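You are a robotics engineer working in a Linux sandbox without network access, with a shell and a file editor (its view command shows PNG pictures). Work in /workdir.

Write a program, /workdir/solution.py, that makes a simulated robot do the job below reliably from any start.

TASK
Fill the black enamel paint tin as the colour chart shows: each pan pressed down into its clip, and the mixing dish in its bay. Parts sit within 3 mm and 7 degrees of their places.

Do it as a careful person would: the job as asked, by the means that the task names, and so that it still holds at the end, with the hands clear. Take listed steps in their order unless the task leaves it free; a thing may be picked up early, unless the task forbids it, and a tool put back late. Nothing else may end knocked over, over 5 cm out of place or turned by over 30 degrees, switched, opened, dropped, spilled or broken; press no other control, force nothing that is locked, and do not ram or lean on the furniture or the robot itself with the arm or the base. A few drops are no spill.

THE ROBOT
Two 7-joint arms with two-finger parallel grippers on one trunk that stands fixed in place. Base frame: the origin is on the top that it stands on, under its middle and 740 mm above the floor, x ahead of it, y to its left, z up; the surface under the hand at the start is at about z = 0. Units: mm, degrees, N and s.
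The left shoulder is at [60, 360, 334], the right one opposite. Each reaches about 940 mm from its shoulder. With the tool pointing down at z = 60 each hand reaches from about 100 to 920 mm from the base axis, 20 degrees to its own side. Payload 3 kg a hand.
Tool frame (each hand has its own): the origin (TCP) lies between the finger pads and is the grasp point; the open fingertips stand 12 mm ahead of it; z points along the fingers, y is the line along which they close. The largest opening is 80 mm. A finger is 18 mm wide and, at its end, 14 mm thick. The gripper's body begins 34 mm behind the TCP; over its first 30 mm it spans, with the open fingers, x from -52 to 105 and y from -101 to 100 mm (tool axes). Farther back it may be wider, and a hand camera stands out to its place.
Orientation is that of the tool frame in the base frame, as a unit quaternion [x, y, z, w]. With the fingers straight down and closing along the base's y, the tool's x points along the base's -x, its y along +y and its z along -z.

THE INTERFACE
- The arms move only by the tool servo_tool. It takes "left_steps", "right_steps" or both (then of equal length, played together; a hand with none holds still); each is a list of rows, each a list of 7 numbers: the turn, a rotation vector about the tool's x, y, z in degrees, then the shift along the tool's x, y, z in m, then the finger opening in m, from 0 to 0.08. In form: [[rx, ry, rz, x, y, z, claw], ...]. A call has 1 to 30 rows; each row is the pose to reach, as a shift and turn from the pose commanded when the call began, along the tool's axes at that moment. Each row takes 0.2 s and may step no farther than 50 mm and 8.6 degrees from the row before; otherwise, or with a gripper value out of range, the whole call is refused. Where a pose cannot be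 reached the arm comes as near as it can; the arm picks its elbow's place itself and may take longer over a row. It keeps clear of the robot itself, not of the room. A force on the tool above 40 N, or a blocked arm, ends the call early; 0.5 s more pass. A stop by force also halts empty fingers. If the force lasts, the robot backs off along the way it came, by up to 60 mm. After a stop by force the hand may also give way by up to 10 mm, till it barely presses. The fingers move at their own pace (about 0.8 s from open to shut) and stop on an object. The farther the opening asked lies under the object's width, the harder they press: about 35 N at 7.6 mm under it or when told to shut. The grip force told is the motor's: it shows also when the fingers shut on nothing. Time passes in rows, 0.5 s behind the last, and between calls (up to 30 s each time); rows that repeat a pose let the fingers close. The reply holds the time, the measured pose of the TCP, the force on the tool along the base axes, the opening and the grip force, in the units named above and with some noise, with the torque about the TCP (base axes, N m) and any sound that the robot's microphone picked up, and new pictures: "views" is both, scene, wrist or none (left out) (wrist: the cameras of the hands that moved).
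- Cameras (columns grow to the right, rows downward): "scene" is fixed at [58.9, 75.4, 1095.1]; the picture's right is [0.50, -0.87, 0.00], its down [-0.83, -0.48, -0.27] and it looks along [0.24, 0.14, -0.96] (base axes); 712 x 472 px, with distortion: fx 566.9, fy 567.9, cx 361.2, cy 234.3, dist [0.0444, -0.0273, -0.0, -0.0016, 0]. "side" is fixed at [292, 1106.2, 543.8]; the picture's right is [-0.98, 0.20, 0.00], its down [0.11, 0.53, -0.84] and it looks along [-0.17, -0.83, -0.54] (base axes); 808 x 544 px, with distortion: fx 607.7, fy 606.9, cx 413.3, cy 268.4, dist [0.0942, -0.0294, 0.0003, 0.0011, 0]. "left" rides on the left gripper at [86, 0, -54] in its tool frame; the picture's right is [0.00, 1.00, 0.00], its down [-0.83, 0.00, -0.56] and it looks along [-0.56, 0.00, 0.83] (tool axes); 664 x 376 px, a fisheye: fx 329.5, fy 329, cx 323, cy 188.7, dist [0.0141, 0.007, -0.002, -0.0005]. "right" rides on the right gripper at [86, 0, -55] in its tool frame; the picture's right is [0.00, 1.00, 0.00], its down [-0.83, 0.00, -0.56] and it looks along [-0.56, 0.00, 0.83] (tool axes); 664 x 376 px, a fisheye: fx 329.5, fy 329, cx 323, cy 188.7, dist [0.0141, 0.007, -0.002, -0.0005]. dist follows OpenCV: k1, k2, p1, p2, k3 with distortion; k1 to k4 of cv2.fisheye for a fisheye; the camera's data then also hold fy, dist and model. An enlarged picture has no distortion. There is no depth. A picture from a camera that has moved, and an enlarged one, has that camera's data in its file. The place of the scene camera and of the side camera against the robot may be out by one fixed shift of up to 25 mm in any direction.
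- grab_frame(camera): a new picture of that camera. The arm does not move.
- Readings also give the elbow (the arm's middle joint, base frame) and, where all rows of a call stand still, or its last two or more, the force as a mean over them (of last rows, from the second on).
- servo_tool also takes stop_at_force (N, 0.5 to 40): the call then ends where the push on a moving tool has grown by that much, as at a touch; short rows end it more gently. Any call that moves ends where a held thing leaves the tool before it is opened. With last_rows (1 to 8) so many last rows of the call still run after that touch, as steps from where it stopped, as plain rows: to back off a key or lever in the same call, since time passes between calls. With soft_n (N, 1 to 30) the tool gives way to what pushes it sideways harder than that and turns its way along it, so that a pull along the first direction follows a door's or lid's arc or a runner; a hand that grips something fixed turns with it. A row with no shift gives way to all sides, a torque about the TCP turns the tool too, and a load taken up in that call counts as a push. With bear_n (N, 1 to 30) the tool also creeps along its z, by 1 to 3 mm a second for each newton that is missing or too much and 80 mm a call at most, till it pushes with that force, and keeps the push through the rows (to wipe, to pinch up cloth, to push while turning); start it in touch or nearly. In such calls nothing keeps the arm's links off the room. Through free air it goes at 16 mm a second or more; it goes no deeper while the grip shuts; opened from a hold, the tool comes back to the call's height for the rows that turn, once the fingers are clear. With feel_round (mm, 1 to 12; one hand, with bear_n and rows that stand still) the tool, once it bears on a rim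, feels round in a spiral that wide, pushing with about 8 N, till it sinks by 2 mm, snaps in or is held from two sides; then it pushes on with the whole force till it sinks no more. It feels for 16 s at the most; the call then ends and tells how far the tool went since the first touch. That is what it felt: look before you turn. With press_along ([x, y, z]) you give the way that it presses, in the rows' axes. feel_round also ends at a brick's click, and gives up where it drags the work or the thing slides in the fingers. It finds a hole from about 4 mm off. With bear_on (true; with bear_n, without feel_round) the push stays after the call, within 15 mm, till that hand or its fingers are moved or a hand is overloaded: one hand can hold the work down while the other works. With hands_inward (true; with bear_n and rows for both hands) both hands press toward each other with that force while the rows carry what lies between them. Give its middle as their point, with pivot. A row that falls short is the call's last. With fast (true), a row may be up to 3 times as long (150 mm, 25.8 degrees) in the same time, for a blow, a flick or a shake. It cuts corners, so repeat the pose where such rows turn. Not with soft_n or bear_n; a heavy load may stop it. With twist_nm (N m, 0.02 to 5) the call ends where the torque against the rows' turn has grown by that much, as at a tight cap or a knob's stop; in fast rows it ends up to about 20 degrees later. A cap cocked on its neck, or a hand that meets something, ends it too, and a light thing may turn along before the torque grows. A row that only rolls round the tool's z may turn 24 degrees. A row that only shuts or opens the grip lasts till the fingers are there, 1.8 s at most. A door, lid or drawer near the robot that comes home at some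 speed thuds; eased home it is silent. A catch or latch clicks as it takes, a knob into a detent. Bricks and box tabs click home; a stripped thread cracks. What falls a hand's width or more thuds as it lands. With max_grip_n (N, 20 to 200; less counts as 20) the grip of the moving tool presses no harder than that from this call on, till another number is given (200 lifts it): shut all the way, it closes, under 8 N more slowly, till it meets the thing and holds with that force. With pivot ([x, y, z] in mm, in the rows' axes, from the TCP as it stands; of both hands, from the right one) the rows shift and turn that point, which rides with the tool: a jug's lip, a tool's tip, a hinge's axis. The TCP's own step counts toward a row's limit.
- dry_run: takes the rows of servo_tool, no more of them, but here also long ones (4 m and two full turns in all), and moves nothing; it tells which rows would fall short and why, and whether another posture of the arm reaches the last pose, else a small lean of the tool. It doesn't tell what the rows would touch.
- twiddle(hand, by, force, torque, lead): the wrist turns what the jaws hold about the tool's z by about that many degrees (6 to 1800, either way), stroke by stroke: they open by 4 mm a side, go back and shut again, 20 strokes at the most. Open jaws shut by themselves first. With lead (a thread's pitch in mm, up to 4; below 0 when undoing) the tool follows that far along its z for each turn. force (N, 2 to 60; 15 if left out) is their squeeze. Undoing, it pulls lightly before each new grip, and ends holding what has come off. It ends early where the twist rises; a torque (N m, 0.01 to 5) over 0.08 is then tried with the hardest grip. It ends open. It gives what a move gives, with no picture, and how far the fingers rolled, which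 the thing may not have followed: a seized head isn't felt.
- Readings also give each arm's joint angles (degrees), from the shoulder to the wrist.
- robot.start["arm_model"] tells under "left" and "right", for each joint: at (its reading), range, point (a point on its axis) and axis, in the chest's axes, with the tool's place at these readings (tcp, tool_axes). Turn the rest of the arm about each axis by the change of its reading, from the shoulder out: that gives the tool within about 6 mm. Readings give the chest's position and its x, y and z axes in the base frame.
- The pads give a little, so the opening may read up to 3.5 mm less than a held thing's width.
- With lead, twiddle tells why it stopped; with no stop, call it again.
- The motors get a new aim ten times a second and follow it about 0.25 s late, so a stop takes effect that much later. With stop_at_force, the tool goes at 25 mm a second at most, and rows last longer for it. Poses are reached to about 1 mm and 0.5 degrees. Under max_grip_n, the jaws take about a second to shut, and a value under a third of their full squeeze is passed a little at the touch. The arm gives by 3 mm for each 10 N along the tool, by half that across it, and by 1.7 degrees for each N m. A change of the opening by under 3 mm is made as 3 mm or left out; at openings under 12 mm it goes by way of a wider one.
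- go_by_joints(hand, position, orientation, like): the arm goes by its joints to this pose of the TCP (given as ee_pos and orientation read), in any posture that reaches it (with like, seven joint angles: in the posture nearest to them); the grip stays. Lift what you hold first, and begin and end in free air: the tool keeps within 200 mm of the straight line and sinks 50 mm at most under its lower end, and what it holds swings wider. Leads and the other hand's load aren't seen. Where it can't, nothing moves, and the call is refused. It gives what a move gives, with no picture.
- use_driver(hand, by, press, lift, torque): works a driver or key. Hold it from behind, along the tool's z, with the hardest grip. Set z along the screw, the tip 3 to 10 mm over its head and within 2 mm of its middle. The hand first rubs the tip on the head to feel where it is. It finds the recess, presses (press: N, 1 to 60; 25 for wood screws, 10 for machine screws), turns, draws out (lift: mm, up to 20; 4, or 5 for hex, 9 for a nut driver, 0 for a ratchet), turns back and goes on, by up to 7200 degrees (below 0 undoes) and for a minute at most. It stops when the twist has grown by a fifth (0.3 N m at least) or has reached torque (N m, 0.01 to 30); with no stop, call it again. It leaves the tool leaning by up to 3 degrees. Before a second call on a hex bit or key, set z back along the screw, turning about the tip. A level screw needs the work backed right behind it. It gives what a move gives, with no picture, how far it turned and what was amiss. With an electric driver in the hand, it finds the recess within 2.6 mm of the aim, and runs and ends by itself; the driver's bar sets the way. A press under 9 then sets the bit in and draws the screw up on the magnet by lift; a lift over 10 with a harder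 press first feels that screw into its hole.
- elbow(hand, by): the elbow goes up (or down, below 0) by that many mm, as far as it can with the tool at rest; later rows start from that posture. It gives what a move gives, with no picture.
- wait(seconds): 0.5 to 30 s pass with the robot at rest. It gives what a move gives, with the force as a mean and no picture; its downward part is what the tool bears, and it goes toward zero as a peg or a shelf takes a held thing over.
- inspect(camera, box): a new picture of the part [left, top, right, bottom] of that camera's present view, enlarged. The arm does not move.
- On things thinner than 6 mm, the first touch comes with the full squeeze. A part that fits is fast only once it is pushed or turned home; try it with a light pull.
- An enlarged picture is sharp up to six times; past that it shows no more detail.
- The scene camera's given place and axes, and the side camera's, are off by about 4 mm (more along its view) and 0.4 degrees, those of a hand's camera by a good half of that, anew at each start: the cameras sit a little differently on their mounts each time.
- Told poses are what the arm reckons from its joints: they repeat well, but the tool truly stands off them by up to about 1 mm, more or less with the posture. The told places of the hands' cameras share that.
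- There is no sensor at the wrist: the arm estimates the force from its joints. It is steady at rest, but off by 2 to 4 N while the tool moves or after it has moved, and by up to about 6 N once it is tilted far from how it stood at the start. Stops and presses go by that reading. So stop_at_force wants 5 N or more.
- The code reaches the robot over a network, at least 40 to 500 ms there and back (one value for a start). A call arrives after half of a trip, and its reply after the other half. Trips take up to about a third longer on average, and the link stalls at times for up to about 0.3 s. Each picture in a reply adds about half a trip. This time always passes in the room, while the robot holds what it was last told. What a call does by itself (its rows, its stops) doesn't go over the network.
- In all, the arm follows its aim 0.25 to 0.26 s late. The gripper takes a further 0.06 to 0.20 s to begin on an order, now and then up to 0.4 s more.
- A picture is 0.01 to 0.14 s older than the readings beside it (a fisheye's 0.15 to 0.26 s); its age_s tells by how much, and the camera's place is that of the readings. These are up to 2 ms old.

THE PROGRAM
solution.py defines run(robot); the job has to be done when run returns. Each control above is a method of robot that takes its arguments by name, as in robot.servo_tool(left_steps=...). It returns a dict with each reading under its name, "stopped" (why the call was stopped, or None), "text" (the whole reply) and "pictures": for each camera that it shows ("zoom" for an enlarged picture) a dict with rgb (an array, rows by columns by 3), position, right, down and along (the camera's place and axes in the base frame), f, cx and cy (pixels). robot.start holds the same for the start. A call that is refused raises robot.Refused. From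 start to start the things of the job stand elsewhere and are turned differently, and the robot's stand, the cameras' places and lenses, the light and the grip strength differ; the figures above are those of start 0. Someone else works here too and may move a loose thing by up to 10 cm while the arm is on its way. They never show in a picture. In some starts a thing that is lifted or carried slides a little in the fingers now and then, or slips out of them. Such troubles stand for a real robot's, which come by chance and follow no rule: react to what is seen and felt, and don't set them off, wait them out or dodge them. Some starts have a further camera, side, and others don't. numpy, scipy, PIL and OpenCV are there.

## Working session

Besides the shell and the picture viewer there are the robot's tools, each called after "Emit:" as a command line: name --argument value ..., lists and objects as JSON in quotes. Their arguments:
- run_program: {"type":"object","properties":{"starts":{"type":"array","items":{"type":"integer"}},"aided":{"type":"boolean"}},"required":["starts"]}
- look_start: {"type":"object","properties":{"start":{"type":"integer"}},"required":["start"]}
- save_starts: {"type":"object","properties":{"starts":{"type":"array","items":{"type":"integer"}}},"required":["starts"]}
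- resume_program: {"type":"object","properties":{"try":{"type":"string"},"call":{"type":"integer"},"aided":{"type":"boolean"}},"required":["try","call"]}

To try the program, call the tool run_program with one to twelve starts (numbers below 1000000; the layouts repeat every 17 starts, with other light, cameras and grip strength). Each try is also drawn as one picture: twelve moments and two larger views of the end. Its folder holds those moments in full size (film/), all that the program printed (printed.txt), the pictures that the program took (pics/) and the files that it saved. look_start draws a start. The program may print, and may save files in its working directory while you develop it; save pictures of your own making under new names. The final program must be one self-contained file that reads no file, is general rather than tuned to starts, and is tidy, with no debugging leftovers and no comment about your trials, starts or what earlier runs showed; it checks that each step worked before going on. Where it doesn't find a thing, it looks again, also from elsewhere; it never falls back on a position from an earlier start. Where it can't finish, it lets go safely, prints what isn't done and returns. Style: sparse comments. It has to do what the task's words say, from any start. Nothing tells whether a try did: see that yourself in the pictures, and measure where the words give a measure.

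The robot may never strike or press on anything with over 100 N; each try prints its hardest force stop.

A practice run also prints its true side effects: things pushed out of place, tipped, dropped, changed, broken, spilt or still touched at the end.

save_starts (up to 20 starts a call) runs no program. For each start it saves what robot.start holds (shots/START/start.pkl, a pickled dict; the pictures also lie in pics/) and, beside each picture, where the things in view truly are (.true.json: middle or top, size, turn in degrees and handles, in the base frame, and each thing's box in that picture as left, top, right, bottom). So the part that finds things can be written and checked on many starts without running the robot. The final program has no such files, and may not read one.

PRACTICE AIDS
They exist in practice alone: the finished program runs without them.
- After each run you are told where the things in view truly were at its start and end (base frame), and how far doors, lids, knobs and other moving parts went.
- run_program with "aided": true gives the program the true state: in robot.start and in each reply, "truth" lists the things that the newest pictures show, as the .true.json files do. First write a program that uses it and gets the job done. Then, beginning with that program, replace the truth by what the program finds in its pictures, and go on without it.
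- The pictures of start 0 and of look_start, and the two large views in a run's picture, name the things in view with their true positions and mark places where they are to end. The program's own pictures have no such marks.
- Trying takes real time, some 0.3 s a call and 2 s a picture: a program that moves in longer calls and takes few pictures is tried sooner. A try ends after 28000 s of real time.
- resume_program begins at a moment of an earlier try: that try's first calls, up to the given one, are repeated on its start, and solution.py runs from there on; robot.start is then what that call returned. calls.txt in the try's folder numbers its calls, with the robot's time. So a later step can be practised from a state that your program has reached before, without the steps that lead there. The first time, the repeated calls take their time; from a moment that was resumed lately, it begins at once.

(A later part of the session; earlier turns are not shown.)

```bash
cd /workdir && wc -l src/*.py && cat dev/build.sh && cat dev/hooks.py && cat src/70_bench.py
```

```text
    38 src/00_head.py
   160 src/10_body.py
   150 src/20_room.py
    58 src/30_camera.py
   123 src/35_shape.py
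   215 src/40_things.py
    72 src/45_clutter.py
   187 src/60_hand.py
   330 src/70_bench.py
   248 src/80_plan.py
   339 src/90_job.py
  1920 total
#!/bin/bash
# dev build: build.sh [extra main file]
cd /workdir; cat src/*.py dev/hooks.py "$@" > solution.py; python3 -m py_compile solution.py && echo built
import pickle, time
np.set_printoptions(suppress=True, linewidth=200)
_count = [0]
def log(*a):
    with open('log.txt', 'a') as f: print(*a, file=f)
def keep(hand, view, picture):
    _count[0] += 1
    pic = dict(picture); ok, pic['rgb'] = cv2.imencode('.png', np.ascontiguousarray(pic['rgb'][..., ::-1]))
    held = hand.held and (hand.held.centre, hand.held.R)
    pickle.dump(dict(pic=pic, hand=hand.name, place=hand.tool.centre, axes=hand.tool.R, width=hand.width, joints=dict(hand.room.joints),
                     origin=view.origin, vaxes=view.axes, hidden=np.packbits(view.hidden), held=held), open(f'k{_count[0]:03d}.pkl', 'wb'))
    log('picture', _count[0], hand.name, 'zoom' if view.fisheye is None else 'whole')
# ---------------------------------------------------------------- what lies where

SPOTS = {'right': [(490, 60), (490, -170), (400, -400), (230, -400), (290, -170), (90, -170), (100, 40), (80, 190),
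                   (290, 60)],
         'left': [(80, 530), (80, 740), (290, 740), (490, 740), (490, 520), (290, 520), (290, 290), (490, 290)]}


class Bench:
    """Keeps track of the tin, the chart and the loose parts."""

    def __init__(self, robot):
        chest = np.array(robot.start['chest position'])
        self.room = Room({name: Arm(name, robot.start['arm_model'][name], chest) for name in SPOTS})
        self.hands = {name: Hand(robot, self.room, name) for name in SPOTS}
        self.hand = self.hands['right']
        self.clutter = Clutter()
        self.tin = self.chart = None
        self.looks = 0
        self.loose, self.filled, self.wholes, self.area, self.misses = [], set(), [], [], []

    def use(self, hand):
        self.hand = hand
        if not self.hands[self.room.mate(hand.arm).name].park():
            raise Trouble('the idle arm could not make way')
        return hand

    def place(self, index):
        return Pose(self.tin(PLACES[index]), self.tin.R)

    def take_out(self, part):
        self.loose.remove(part)
        self.misses = [spot for spot in self.misses if norm(spot - part.pose.centre) > 12]
        self.refresh()

    def fill(self, index, part):
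        self.filled.add(index)
        self.take_out(part)

    def refresh(self):
        """Tells the planner where the things are now."""
        solids = self.room.solids
        for key in [key for key in solids if isinstance(key, Part)]:
            del solids[key]
        solids.update({part: [part.pose.solid(part.size, margin=0.5)] for part in self.loose})
        if self.tin:
            for key, v in (('tin', 0), ('lid', 125)):
                solids[key] = [self.tin.solid((263, 124, 14.2), (0, v, 0), rounding=8)]
                for side in (-1, 1):
                    solids[key] += [self.tin.solid((260, 3.5, 21.5), (0, v + 60.5 * side, 0)),
                                    self.tin.solid((3.5, 121, 21.5), (130 * side, v, 0))]
            solids['tin'] += self.seated()
        if self.chart:
            ridge = self.chart[0]([0, 297, 0])
            back = Pose(ridge, turn('z', yaw_of(self.chart[0].R)) @ turn('x', -59.5))
            solids['chart'] = [Solid(self.chart[0]([0, 146, 0]), (420, 302, 3), self.chart[0].R, margin=3),
                               Solid(back([0, 148.5, 0]), (420, 297, 3), back.R, margin=8)]

    def view_spot(self, hand, spot, size=320, **options):
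        """A whole and an enlarged picture from above a spot."""
        spot = np.array([*spot[:2], 10.0])
        if not hand.face(spot, **options):
            log('no view', spot)
            return []
        return [hand.picture(), hand.close_up(spot, (size, size), turn('z', yaw_of(hand.tool.R)))]

    def read_chart(self, hand, y):
        if hand.face(np.array([560, y, 120.0]), (430,), (40, 50), (-15, 0, 15)):
            found = find_chart(hand.picture())
            log('chart', found and (found[0].centre.round(), round(found[2], 2)))
            if found and (not self.chart or found[2] > self.chart[2]):
                self.chart = found

    def aside(self, spot, distance):
        """A place near a spot, in another direction each time."""
        self.looks += 1
        return np.r_[spot[:2], 0] + turn('z', 137 * self.looks)[:, 0] * distance

    def survey(self, scatter):
        """Looks over the whole bench with both hands, staying high above what is not yet known."""
        self.room.solids['unseen'] = [Solid((500, 0, 80), (1200, 3000, 160)), Solid((750, 0, 145), (500, 3000, 290))]
        for hand in self.hands.values():
            if hand.aim.centre[2] < 365:
                hand.glide(Pose(np.array([min(hand.aim.centre[0], 440), hand.aim.centre[1], 370]), hand.aim.R), 40)
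        views = []
        for name, y in (('right', 30), ('left', 330)):
            hand = self.use(self.hands[name])
            own = [view for spot in SPOTS[name] for view in self.view_spot(hand, self.aside(spot, scatter))]
            hand.calibrate(own)
            views += own
            self.read_chart(hand, y + scatter)
        for y in (180, 480, -120, 260, 100):
            if not self.chart or self.chart[2] < 0.6:
                self.read_chart(self.use(self.hands['left' if y > 100 else 'right']), y + scatter)
        self.study(views)

    def study(self, views):
        wholes, zooms = views[::2], views[1::2]
        self.wholes += wholes
        self.track_tin(views)
        self.loose = []
        for view in zooms:
            self.clutter.add_rims(view)
            self.take_in(view, view.slide(view.origin + view.axes[:, 2], 10), 420)
        self.area += [part.pose.centre for part in self.loose]
        self.area += list(self.tin(PLACES)) if self.tin else []
        self.map_clutter()

    def track_tin(self, views):
        """Takes the tin's pose from pairs of pictures, if they clearly show it elsewhere than known."""
        score, tin = find_tin(views[::2])
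        log('find tin', round(score, 2), tin and tin.centre.round(1))
        if score < 0.35:
            return
        tin, met = TIN.settle(views, Pose(tin.centre * [1, 1, 0], tin.R), 3, 1.5)
        if self.tin:
            old = TIN.settle(views, self.tin, 3, 1.5)[1]
            log('   old', len(old), old.mean().round(2), 'new', len(met), met.mean().round(2))
            if len(old) < 40 or met.mean() < old.mean() + 0.12:
                return
        log('TIN', tin.centre.round(1), round(yaw_of(tin.R), 1))
        self.tin = tin

    def is_inside(self, spots, margin=0.0):
        """Whether places lie amid the things seen, and so on the bench."""
        sides = ConvexHull(np.array(self.area)[:, :2], qhull_options='QJ').equations
        return (spots[..., :2] @ sides[:, :2].T + sides[:, 2]).max(-1) < margin

    def map_clutter(self):
        self.refresh()
        if self.chart and self.tin:
            solids = self.room.solids
            solids.pop('unseen', None)
            flat = [solid for key in solids.keys() - {'chart'} for solid in solids[key] if max(solid.half) < 200]
            self.clutter.carve(self.wholes, flat, solids['chart'])
            self.clutter.update()
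            self.room.clutter = self.clutter

    def take_in(self, view, spot, size, afresh=False):
        """Adds the parts that a picture shows; afresh, it also drops those that it should show and doesn't."""
        found = find_pans(view, spot, size) + find_dish(view, spot, size)
        for part in found:
            if self.over_tin(part.pose):
                top = part.size[2] * UP
                part.pose = Pose(view.slide(part.pose(top), 22) - top, part.pose.R)
            part.stray |= self.over_tin(part.pose) or self.missed(part.pose) > 1
        found = [part for part in found if not any(self.is_at(part, index, 7) for index in self.filled)]
        for old in self.loose[:]:
            same = [new for new in found if (new.shape is DISH) == (old.shape is DISH)
                    and norm(new.pose.centre - old.pose.centre) < 0.47 * old.size[1]]
            if same and not afresh and not old.stray and (same[0].stray or old.blur < same[0].blur):
                found.remove(same[0])
            elif same or (afresh and not old.stray and np.abs(old.pose.centre - spot)[:2].max() < size / 2 - 20
                          and view.sees(sheet(old.pose(12 * UP), old.size[:2] + 12, 4, old.pose.R)).all()
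                          and not self.measure(view, old, 3)):
                self.loose.remove(old)
        self.loose += found
        self.refresh()

    def missed(self, pose):
        """How often a part was expected here and not got."""
        return sum(norm((pose.centre - spot)[:2]) < 7 for spot in self.misses)

    def seated(self):
        return [self.place(index).solid(DISH_SIZE if index == BAY else PAN_SIZE + [1, 1, 0]) for index in self.filled]

    def measure(self, view, part, shift):
        """Fits a part anew near where it is known to lie; tells whether it is there."""
        others, pose = [other.pose.solid(other.size) for other in self.loose if other is not part], part.pose
        for spread, yaw, height, finest in ((shift, 8, 0, 3), (3, 3, 5, 0.8), (1.5, 2, 4, 0.1)):
            pose, met = part.shape.settle([view], pose, spread, yaw, height, others, finest)
        log('sight', part.pose.centre.round(1), pose.centre.round(2), round(yaw_of(pose.R), 1), len(met), met.mean().round(2))
        if len(met) < 0.55 * len(part.shape.sign) or met.mean() < (0.42 if part.shape is DISH else 0.55):
            return False
        level = TRAY * (pose.centre[2] + 0.5 > TRAY / 2)
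        if abs(level - pose.centre[2]) < 2.5:
            top = part.size[2] * UP
            pose = Pose(view.slide(pose(top), level + top[2]) - top, pose.R)
            pose, _ = part.shape.settle([view], pose, 1, 1, 0, others, 0.1)
        part.pose, part.blur = pose, blur_at(view, pose)
        return True

    def sight(self, hand, part):
        """Measures a part from close by, and its neighbours with it."""
        view = hand.close_up(part.pose(12 * UP), part.size[:2] + 50, part.pose.R)
        if not self.measure(view, part, 7):
            self.misses.append(part.pose.centre)
            raise Trouble('the part is not where it was')
        for other in self.loose:
            if other is not part and not other.stray and norm(other.pose.centre - part.pose.centre) < 60:
                self.measure(view, other, 4)
        self.refresh()

    def sight_tin(self, hand, index):
        view = hand.close_up(self.place(index).centre, (100, 130), self.tin.R)
        covers = self.seated() + [(hand.tool @ hand.held).solid(hand.part.size + 2)]
        tin, met = TIN.settle([view], self.tin, 4, 1.5, 0, covers, 0.1)
        log('tin', tin.centre.round(2), round(yaw_of(tin.R), 2), len(met), met.mean().round(2))
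        moved = norm(tin(PLACES[index]) - self.tin(PLACES[index])) > 4.8 or norm(tin.R[:, 0] - self.tin.R[:, 0]) > 0.03
        if fits := len(met) > 5 and met.mean() > 0.36:
            self.tin = tin
            self.refresh()
        if moved or not fits:
            raise Trouble('the tin is not where it was')

    def view_with_either(self, hand, spot, size, **options):
        for one in sorted(self.hands.values(), key=lambda one: one is not hand):
            if (views := self.view_spot(self.use(one), spot, size, **options)) or one.part:
                return views
        return []

    def look_about(self, spot, hand=None):
        """Looks anew at the things round a spot; gives the enlarged picture."""
        views = self.view_with_either(hand or self.hand, self.aside(spot, 20), 300, distances=(300, 360, 420))
        if not views:
            return None
        self.track_tin(views)
        self.take_in(views[1], spot, 300, afresh=True)
        return views[1]

    def may_lie(self, shape, pose):
        """Whether a stray could rest so: on something, amid the work, and where no other part is."""
        middle, bottom = pose(shape.size[2] / 2 * UP), sheet(pose.centre, shape.size[:2], 3, pose.R)
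        parts = self.seated() + [part.pose.solid(part.size) for part in self.loose]
        borne = pose.centre[2] < 12.5 or any(solid.distance(bottom).min() < 3 for solid in
                                             parts + self.room.solids['tin'] + self.room.solids['lid'])
        return (borne and pose.centre[2] > (3.5 if self.over_tin(pose) else -3) and self.is_inside(middle, 90)
                and all(solid.distance(middle) > 3 for solid in parts))

    def examine(self, spot):
        """Looks at a spot from three sides for a stray, and gives the likeliest."""
        aim = self.aside(spot, 10)
        views = [view for yaw in (0, 120, 240) for view in self.view_with_either(
            self.hand, aim, 280, distances=(300, 360), slants=(24,), yaws=range(yaw, yaw + 61, 30))[1:]]
        old = [part for part in self.loose if part.stray and norm((part.pose.centre - spot)[:2]) < 100]
        self.loose = [part for part in self.loose if part not in old]
        lacking = self.lacking()
        shapes = [DISH] * (BAY in lacking) + [FLIPPED, TIPPED] * bool(lacking - {BAY})
        found = [(score - 0.1 * self.missed(pose), shape, pose)
                 for score, shape, pose in find_blocks(views, shapes, spot, 280, self.may_lie) if len(views) > 1]
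        score, shape, pose = max(found, key=lambda block: block[0], default=(0, None, None))
        log('examine', len(views), [(round(b[0], 2), b[1].size[0], b[2].centre.round()) for b in sorted(found, key=lambda b: -b[0])[:3]])
        part = None
        if score > 0.82:
            part = self.stray_at(views, shape, pose, old)
            self.loose.append(part)
        self.refresh()
        return part

    def stray_at(self, views, shape, pose, old):
        """Tells which way up a stray lies, and takes it as level under its top's middle."""
        if shape is TIPPED:
            known = [np.sign(part.pose.R[:, 0] @ pose.R[:, 0]) for part in old
                     if part.shape is TIPPED and norm(part.pose.centre - pose.centre) < 30]
            pose = pose.moved(spin=180 * ((known[0] if known else paint_side(views, pose)) < 0))
        elif shape is FLIPPED:
            seeing = [view for view in views if view.sees(pose(12 * UP))]
            shape = PAN if min((paint_of(view, pose).min() for view in seeing), default=0) < BARE - 0.03 else shape
        top = shape.size[2] * UP
        return Part(shape, Pose(pose(top) - top + UP, turn('z', yaw_of(pose.R))), stray=True)

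    def lacking(self):
        return set(range(len(PLACES))) - self.filled - set(self.wanted())

    def nameless(self):
        """The strays that may be a lacking pan."""
        wanted = self.wanted().values()
        return [part for part in self.loose if part.stray and part not in wanted and self.lacking() - {BAY}]

    def search(self, trail):
        """Looks along a trail and then over the bench, nearest places first, till a lacking part shows up."""
        spots = sorted(((self.aside(spot, 50), self.hands[name]) for name in SPOTS for spot in SPOTS[name]),
                       key=lambda pair: norm(pair[0] - trail[0]))
        for spot, hand in [(spot, None) for spot in trail] + spots:
            if self.lacking() and not self.nameless():
                self.look_about(spot, hand)
            if self.lacking() and not self.nameless() and self.is_inside(spot, 90):
                self.examine(spot)
        self.map_clutter()

    def check(self):
        """Looks at the filled tin and gives the places where the right part is not seen."""
        faults = set(self.filled)
        for _ in range(3):
            view = faults and self.look_about(self.tin.centre)
            if view:
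                faults &= self.faults(view)
        return faults

    def faults(self, view):
        tin = TIN.settle([view], self.tin, 4, 1.5, 0, self.seated())[0]
        seats = {index: Pose(tin(PLACES[index]), tin.R) for index in sorted(self.filled)}
        pans = [index for index in seats if index != BAY and view.sees(seats[index](PAN.middle)).all()]
        faults = set(seats)
        if pans:
            paints = [paint_of(view, PAN.settle([view], seats[index], 1.5, 2)[0]) for index in pans]
            gaps = colour_gaps(paints, self.chart[1][pans])
            log('check', gaps.diagonal().round(2), (gaps.argmin(1) == np.arange(len(pans))).all())
            faults -= {pans[i] for i, j in zip(*linear_sum_assignment(gaps ** 2)) if i == j and gaps[i, j] < 0.25}
        if BAY in seats:
            dish, met = DISH.settle([view], seats[BAY], 3, 3)
            log('check dish', seats[BAY].local(dish.centre).round(1), len(met), met.mean().round(2))
            if len(met) > 20 and met.mean() > 0.45 and norm(dish.centre - seats[BAY].centre) < 3:
                faults.remove(BAY)
        return faults

    def over_tin(self, pose):
        """Whether a place is over the tin or its open lid."""
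        return bool(self.tin) and (np.abs(self.tin.local(pose.centre)[:2] - [0, 62]) < (131, 124)).all()

    def is_at(self, part, index, slack):
        """Whether this is the part for a place and lies there."""
        place = self.place(index)
        if norm(place.local(part.pose.centre)[:2]) > slack or abs(wrap(yaw_of(part.pose.R) - yaw_of(place.R), 180)) > 3 * slack:
            return False
        if index == BAY:
            return part.shape is DISH
        return part.colour is not None and colour_gaps([part.colour], self.chart[1][[index]])[0, 0] < 0.27

    def wanted(self):
        """The loose parts by their places in the tin."""
        pans = [part for part in self.loose if part.colour is not None]
        empty = [index for index in range(BAY) if index not in self.filled]
        parts = {BAY: part for part in self.loose if part.shape is DISH and BAY not in self.filled}
        if pans and empty:
            gaps = colour_gaps([pan.colour for pan in pans], self.chart[1][empty]).clip(max=0.3) ** 2
            pairs = linear_sum_assignment(gaps + [[0.01 * pan.stray] for pan in pans])
            parts.update({empty[j]: pans[i] for i, j in zip(*pairs) if gaps[i, j] < 0.2 ** 2})
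        return dict(sorted(parts.items()))
```

```bash
cd /workdir && cat src/90_job.py && cat /tmp/main_res.py
```

```text
# ---------------------------------------------------------------- the job

NAMES = 'lemon orange scarlet rose violet cobalt sky teal lime forest ochre sienna maroon grey black white dish'.split()
NUDGES = [(0, 0), (0, 0), (0.9, 0), (-0.9, 0), (0, 1.2), (0, -1.2), (1.8, 0), (-1.8, 0)]


class Job:
    def __init__(self, robot):
        self.bench = Bench(robot)
        self.planner = Planner(self.bench)
        self.attempt = None
        self.tries, self.jammed = Counter(), set()

    def approach(self, hand, reaches):
        self.bench.use(hand)
        for reach in reaches[:6]:
            if not self.bench.room.was_refused(hand.arm, reach.posture) and hand.travel(reach.posture):
                return reach.choice
        raise Trouble('there is no way to get there')

    def has_room(self, hand, tool, opening, ignore):
        gaps = self.bench.room.hand_gaps([tool, tool.moved(12 * UP)], opening, (ignore,))
        return gaps.min() > -0.3 and hand.reaches(tool)

    def come_down(self, hand, part, picks):
        """Goes over a part, measures it and gives the tool's pose for the grasp."""
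        opening = picks[0].choice.opening(part)
        hand.grip(opening)
        self.attempt = (hand.name, picks[0].choice.tool(part, part.pose))
        grasp = self.approach(hand, [pick for pick in picks if pick.choice.opening(part) == opening])
        self.attempt = (hand.name, grasp.tool(part, part.pose))
        if not part.stray:
            self.bench.sight(hand, part)
        for shift in (0, 1.5, -1.5):
            tool = replace(grasp, shift=grasp.shift + shift).tool(part, part.pose)
            if self.has_room(hand, tool, opening, part):
                hand.move(tool.moved(12 * UP), hold=1)
                return tool
        raise Trouble('there is no room for the fingers')

    def pick(self, hand, part, picks):
        tool, span = self.come_down(hand, part, picks), part.span(picks[0].choice.spin)
        hand.move(tool, 2, hold=1, stop_at_force=7)
        log('there', (hand.tool.centre - tool.centre).round(2))
        if norm(hand.tool.centre - tool.centre) > 1.5:
            raise Trouble('the hand did not get to the part')
        hand.grip(max(span - 8, 0) if span < norm(part.size[:2]) else 10)
        if not hand.holds() or hand.width > span + 1.5 + 2 * part.stray:
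            hand.grip(span + 4)
            raise Trouble('the fingers did not close on the part')
        hand.take(part, tool.inverse() @ part.pose, span)
        self.bench.take_out(part)
        self.lift(hand, tool)

    def lift(self, hand, tool):
        hand.back_off(tool.moved(14 * UP), 4)
        hand.move(hover(tool))
        if hand.part and not hand.holds():
            raise Trouble('the part was lost')

    def carry(self, hand, poses, ignore=()):
        """Takes the held part over one of the poses and tells which."""
        tools = [pose @ hand.held.inverse() for pose in poses]
        choice = self.approach(hand, self.planner.reaches(hand, tools, hand.span + 5, ignore))
        self.attempt = (hand.name, tools[choice])
        if not hand.holds():
            raise Trouble('the part was lost')
        return choice

    def release(self, hand):
        """Eases off any push, lets go and lifts the fingers clear."""
        rest = Pose(hand.aim.centre * [1, 1, 0] + hand.tool.centre[2] * UP, hand.aim.R)
        if rest.centre[2] > hand.aim.centre[2] + 1:
            hand.back_off(rest, 3)
        hand.grip(hand.span + 5)
        part, hand.part, pose = hand.part, None, hand.tool @ hand.held
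        part.pose = Pose(pose.centre, turn('z', yaw_of(pose.R)))
        self.bench.loose.append(part)
        self.bench.refresh()
        hand.back_off(rest.moved(12 * UP), 4)
        return rest

    def insert(self, hand, index):
        bench, part = self.bench, hand.part
        across = hand.span == part.size[0]
        poses = [bench.place(index).moved(DROP * across * UP, spin) for spin in LENGTHWISE]
        spin = LENGTHWISE[self.carry(hand, poses, ('tin',))]
        for count, nudge in enumerate(NUDGES):
            if index != BAY and hand.sight_held() < 0.5 and count:
                break
            bench.sight_tin(hand, index)
            seat = bench.place(index)
            tool = seat.moved(seat.R[:, :2] @ nudge, spin) @ hand.held.inverse()
            if not self.has_room(hand, tool.moved(DROP * across * UP), hand.span, 'tin'):
                raise Trouble('the place is out of reach')
            height = self.lower(hand, tool, (8,) if across or index == BAY else (8, 26))
            if height < (DROP + 0.7 if across else 4.2 if index == BAY else 3.3):
                rest, part.stray = self.release(hand), True
                self.press(hand, part, index, 0 if across else 16)
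                bench.fill(index, part)
                return self.lift(hand, rest)
            self.lift(hand, tool.moved(3 * UP))
        raise Trouble('the part does not go in')

    def lower(self, hand, tool, forces):
        """Takes the held part down into its place, pushes it home and tells how far above it stays."""
        hand.move(tool.moved(17 * UP), hold=2)
        for force in forces:
            hand.glide(tool.moved(-0.45 * force * UP), 1.2 if force < 10 else 0.8, stop_at_force=force)
            height = hand.tool.centre[2] - tool.centre[2]
            log('seat', force, (hand.tool.centre - tool.centre).round(2))
            if not hand.holds():
                raise Trouble('the part was lost')
            if height > 8.5:
                raise Trouble('something lies in the place')
            if height > 4.6:
                break
        return height

    def press(self, hand, part, index, opening):
        """Presses a part home with the fingertips, and feels whether it is down."""
        self.jammed.add(index)
        hand.grip(opening)
        if hand.holds():
            hand.grip(45)
            raise Trouble('the part stands up between the fingers')
        touch = Pose(self.bench.place(index)(part.size[2] * UP) - tip(PAD @ hand.aim.R.T, 0.6), hand.aim.R)
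        hand.move(touch.moved(7 * UP), 4)
        for force in (12,) if index == BAY else (24, 33):
            hand.glide(touch.moved(-0.5 * force * UP), 0.8, stop_at_force=force)
            height = hand.tool.centre[2] - touch.centre[2]
            log('press', force, (hand.tool.centre - touch.centre).round(2))
            if height < 0.75:
                break
        hand.back_off(touch.moved(7 * UP), 4)
        if not -2.5 < height < 1.3:
            raise Trouble('the part is not down in its place')

    def set_down(self, hand, poses, becomes=None):
        part, askew = hand.part, hand.span == norm(hand.part.size[:2])
        tool = poses[self.carry(hand, poses)] @ hand.held.inverse()
        if not hand.reaches(tool):
            raise Trouble('the spot is out of reach')
        hand.move(tool.moved(26 * UP))
        hand.glide(tool.moved(-5 * UP), 1.5, stop_at_force=6)
        if hand.tool.centre[2] - tool.centre[2] > TRAY + 4.5:
            raise Trouble('something is in the way')
        rest = self.release(hand)
        part.shape = becomes or part.shape
        part.pose.centre[2] = TRAY * (rest.centre[2] - tool.centre[2] > TRAY - 1.5)
        self.lift(hand, rest)
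        if askew or part.stray or part.shape is DISH:
            self.bench.look_about(part.pose.centre)

    def slide(self, hand, part, picks, way):
        """Draws a pan out of a tight spot under a fingertip."""
        tool = self.come_down(hand, part, picks)
        if not hand.glide(tool.moved(-7 * UP), 1, stop_at_force=5):
            raise Trouble('the pan was not under the fingers')
        hand.move(Pose(tool.centre * [1, 1, 0] + (hand.tool.centre[2] - 2) * UP, tool.R), 1)
        pressing = way[0].inverse() @ hand.aim
        for pose in way[1:]:
            hand.move(pose @ pressing, 2)
        part.pose = way[-1] @ way[0].inverse() @ part.pose
        self.bench.refresh()
        self.lift(hand, hand.aim)
        self.bench.look_about((way[0].centre + way[-1].centre) / 2)
        if any(norm(other.pose.centre - way[0].centre) < 6 for other in self.bench.loose):
            raise Trouble('the pan did not follow')

    def press_home(self, hands, index, part):
        """Finishes a part that already lies in its place."""
        if index is None or index in self.jammed or not self.bench.is_at(part, index, 3):
            return False
        options = touches(LENGTHWISE if index == BAY else ANY_WAY, LEANING)
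        opening, place = 16 * (index == BAY), self.bench.place(index)
        for hand in hands:
            if reaches := self.planner.reaches(hand, [touch.tool(part, place) for touch in options], opening, ('tin', part)):
                log('== press', index, hand.name)
                self.tries[index] += 1
                hand.grip(opening)
                tool = options[self.approach(hand, reaches)].tool(part, place)
                hand.move(tool.moved(14 * UP))
                self.press(hand, part, index, opening)
                self.bench.fill(index, part)
                self.lift(hand, tool)
                return True
        return False

    def fit_directly(self, hands, parts, limit, leans, shifts=(0,)):
        for hand, (index, part) in product(hands, parts.items()):
            picks = self.planner.direct(hand, part, index, leans, shifts)
            if picks and picks[0].cost < limit:
                log('== direct', index, hand.name, picks[0].choice, round(picks[0].cost), part.pose.centre.round(1))
                self.tries[index] += 1
                self.jammed.discard(index)
                self.pick(hand, part, picks)
                self.insert(hand, index)
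                return True
        return False

    def bring_out(self, hands, index, part, limit):
        """Moves a part to where it is easier to take."""
        found = [(picks, hand) for hand in hands if (picks := self.planner.any_picks(hand, part))]
        for picks, hand in sorted(found, key=lambda pair: pair[0][0].cost):
            grasp = picks[0].choice
            if picks[0].cost < limit and (pose := self.planner.staged(hand, part, index, grasp, min(limit, 60))):
                log('== stage', index, hand.name, grasp, round(picks[0].cost), part.pose.centre.round(1), pose.centre)
                self.tries[index] += 1
                self.pick(hand, part, [pick for pick in picks if pick.choice.lean == grasp.lean])
                self.set_down(hand, [pose, pose.moved(spin=180)])
                return True
        easiest = min((picks[0].cost for picks, _ in found), default=np.inf)
        if index == BAY or part.stray or easiest < (20 if self.tries[index] < 2 else 70):
            return False
        if plan := self.planner.slide(hands, part, limit + 5):
            hand, picks, way = plan
            log('== slide', index, hand.name, picks[0].choice, round(picks[0].cost), part.pose.centre.round(1), way[-1].centre.round())
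            self.tries[index] += 1
            self.slide(hand, part, picks, way)
        return bool(plan)

    def rescue(self, hands, index, part):
        """Puts a stray down in the open, rolling it over if it is tumbled."""
        self.tries[index] += 1
        part = self.bench.examine(part.pose.centre)
        if not part:
            return True
        self.bench.misses.append(part.pose.centre)
        for hand in hands if part.shape in (FLIPPED, TIPPED) and self.planner.is_clear(part) else ():
            if plan := self.planner.roll(hand, part):
                log('== roll', hand.name, plan[0][0].choice, part.size, part.pose.centre.round(1), plan[1][0].centre.round())
                self.pick(hand, part, plan[0])
                self.set_down(hand, plan[1], TIPPED if part.shape is FLIPPED else PAN)
                return True
        return any(self.bring_out(hands, BAY if part.shape is DISH else None, part, limit) for limit in (30, 60, 130))

    def advance(self, hands, parts):
        """Does the easiest thing that brings one of the parts on; tells whether there was any."""
        return (self.fit_directly(hands, parts, 20, EASY) or self.fit_directly(hands, parts, 26, LEANING)
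                or any(self.fit_directly(hands, parts, limit + 12, LEANING, (0, -3, 3))
                       or any(self.bring_out(hands, *item, limit) for item in parts.items())
                       for limit in (25, 45, 80, 130)))

    def recover(self):
        """Lifts the hand, looks at where it was and puts down what it still holds."""
        bench, hand = self.bench, self.bench.hand
        spot, lost = hand.tool.centre, hand.part and not hand.holds()
        if lost:
            hand.part = None
        if spot[2] < 48:
            hand.back_off(hand.tool.moved(14 * UP), 4)
            hand.glide(hover(hand.aim.moved(-6 * UP)))
        if lost:
            source = hand.taken[1].centre
            bench.search(np.linspace(spot, source, int(norm(spot - source) / 120) + 2))
        elif bench.room.clutter:
            bench.look_about(spot)
        if hand.part:
            landings = list(islice(self.planner.landings(hand.part, bench.aside(spot, 100)), 5))
            self.set_down(hand, [Pose(landing, turn('z', yaw)) for landing in landings for yaw in range(0, 360, 45)])

    def step(self):
        """Does the next thing: strays first, the dish last. Tells whether there was any."""
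        bench = self.bench
        if not bench.room.clutter:
            return False
        hands = sorted(bench.hands.values(), key=lambda hand: hand is not bench.hand)
        todo = [(index, part) for index, part in [*bench.wanted().items(), *product([None], bench.nameless())]
                if self.tries[index] < (24 if index is None else 10)]
        if any(self.press_home(hands, *item) or self.rescue(hands, *item) for item in todo if item[1].stray):
            return True
        parts = {index: part for index, part in todo if not part.stray}
        dish = {BAY: parts.pop(BAY)} if BAY in parts else {}
        return self.advance(hands, parts) or self.advance(hands, dish)

    def rethink(self, attempt):
        """Looks again for whatever is missing or could not be reached."""
        bench = self.bench
        if not bench.room.clutter:
            return bench.survey(40 * attempt)
        for part in bench.wanted().values():
            bench.look_about(part.pose.centre)
        bench.search([bench.tin([0, 60, 0])])
        bench.room.refused.clear()

    def work(self):
        """Goes on till the tin is seen to be right or nothing more helps; gives the places still in doubt."""
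        bench, idle, checks, troubles, troubled = self.bench, 0, 0, 0, False
        while troubles < 25:
            try:
                if troubled:
                    self.recover()
                    troubled = False
                if self.step():
                    continue
                if len(bench.filled) < len(PLACES) and idle < 4:
                    idle += 1
                    self.rethink(idle - 1)
                    continue
                faults, checks = bench.check(), checks + 1
                if not faults or checks > 2:
                    return faults
                bench.filled -= faults
                self.jammed -= faults
                bench.look_about(bench.tin.centre)
            except Trouble as trouble:
                log('TROUBLE', trouble)
                self.planner.failures += [self.attempt] * bool(self.attempt)
                self.attempt, troubled, troubles = None, True, troubles + 1
        return set()

    def let_go(self):
        """Lowers whatever a hand still holds till it touches, and takes both hands away."""
        for hand in self.bench.hands.values():
            with suppress(Trouble):
                if hand.part and hand.holds():
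                    for _ in range(12):
                        if hand.glide(hand.aim.moved(-50 * UP), 2, stop_at_force=6):
                            break
                    self.lift(hand, self.release(hand))
        for hand in self.bench.hands.values():
            with suppress(Trouble):
                hand.park()


def run(robot):
    job = Job(robot)
    try:
        doubtful = job.work()
    finally:
        job.let_go()
    missing = [name for index, name in enumerate(NAMES) if index not in job.bench.filled]
    if missing:
        print('Not in the tin:', ', '.join(missing))
    if doubtful:
        print('Put in, but not seen as the chart shows:', ', '.join(NAMES[index] for index in sorted(doubtful)))
    if not missing and not doubtful:
        print('The tin is filled as the chart shows.')


def run(robot):
    job = Job(robot); B = job.bench; B.survey(0)
    rng = np.random.default_rng(int(abs(B.tin.centre[0]) * 1000))
    easy = [i for i, p in B.wanted().items() if i != BAY and any((k := job.planner.direct(h, p, i, EASY)) and k[0].cost < 20 for h in B.hands.values())]
    chosen = [int(i) for i in rng.permutation(easy)[:5]] + [BAY]
    log('CHOSEN', chosen); print('chosen', [NAMES[i] for i in chosen])
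    for i in range(17):
        if i not in chosen: job.tries[i] = 10
    dropped = set(); plain = job.insert
    def insert(hand, index):
        if index not in dropped:
            dropped.add(index)
            at = B.tin([rng.uniform(-125, 125), rng.choice([-55, -25, 0, 25, 55, 120]), 0])
            if len(dropped) % 3 == 0 and index != BAY: at = next(job.planner.landings(hand.part, hand.tool.centre))
            job.carry(hand, [Pose(at + (rng.uniform(50, 95) if index != BAY else 14) * UP, turn('z', y + rng.uniform(0, 90))) for y in (0, 90, 180, 270)])
            hand.grip(45); hand.grip(20)
            log('DROP', index, at.round(), hand.tool.centre.round())
        plain(hand, index)
    job.insert = insert
    job.rethink = lambda attempt: B.search([B.tin([0, 60, 0])]) if attempt == 0 else None
    try:
        print('doubt', job.work(), 'missing', [NAMES[i] for i in chosen if i not in B.filled])
    finally:
        job.let_go()
```

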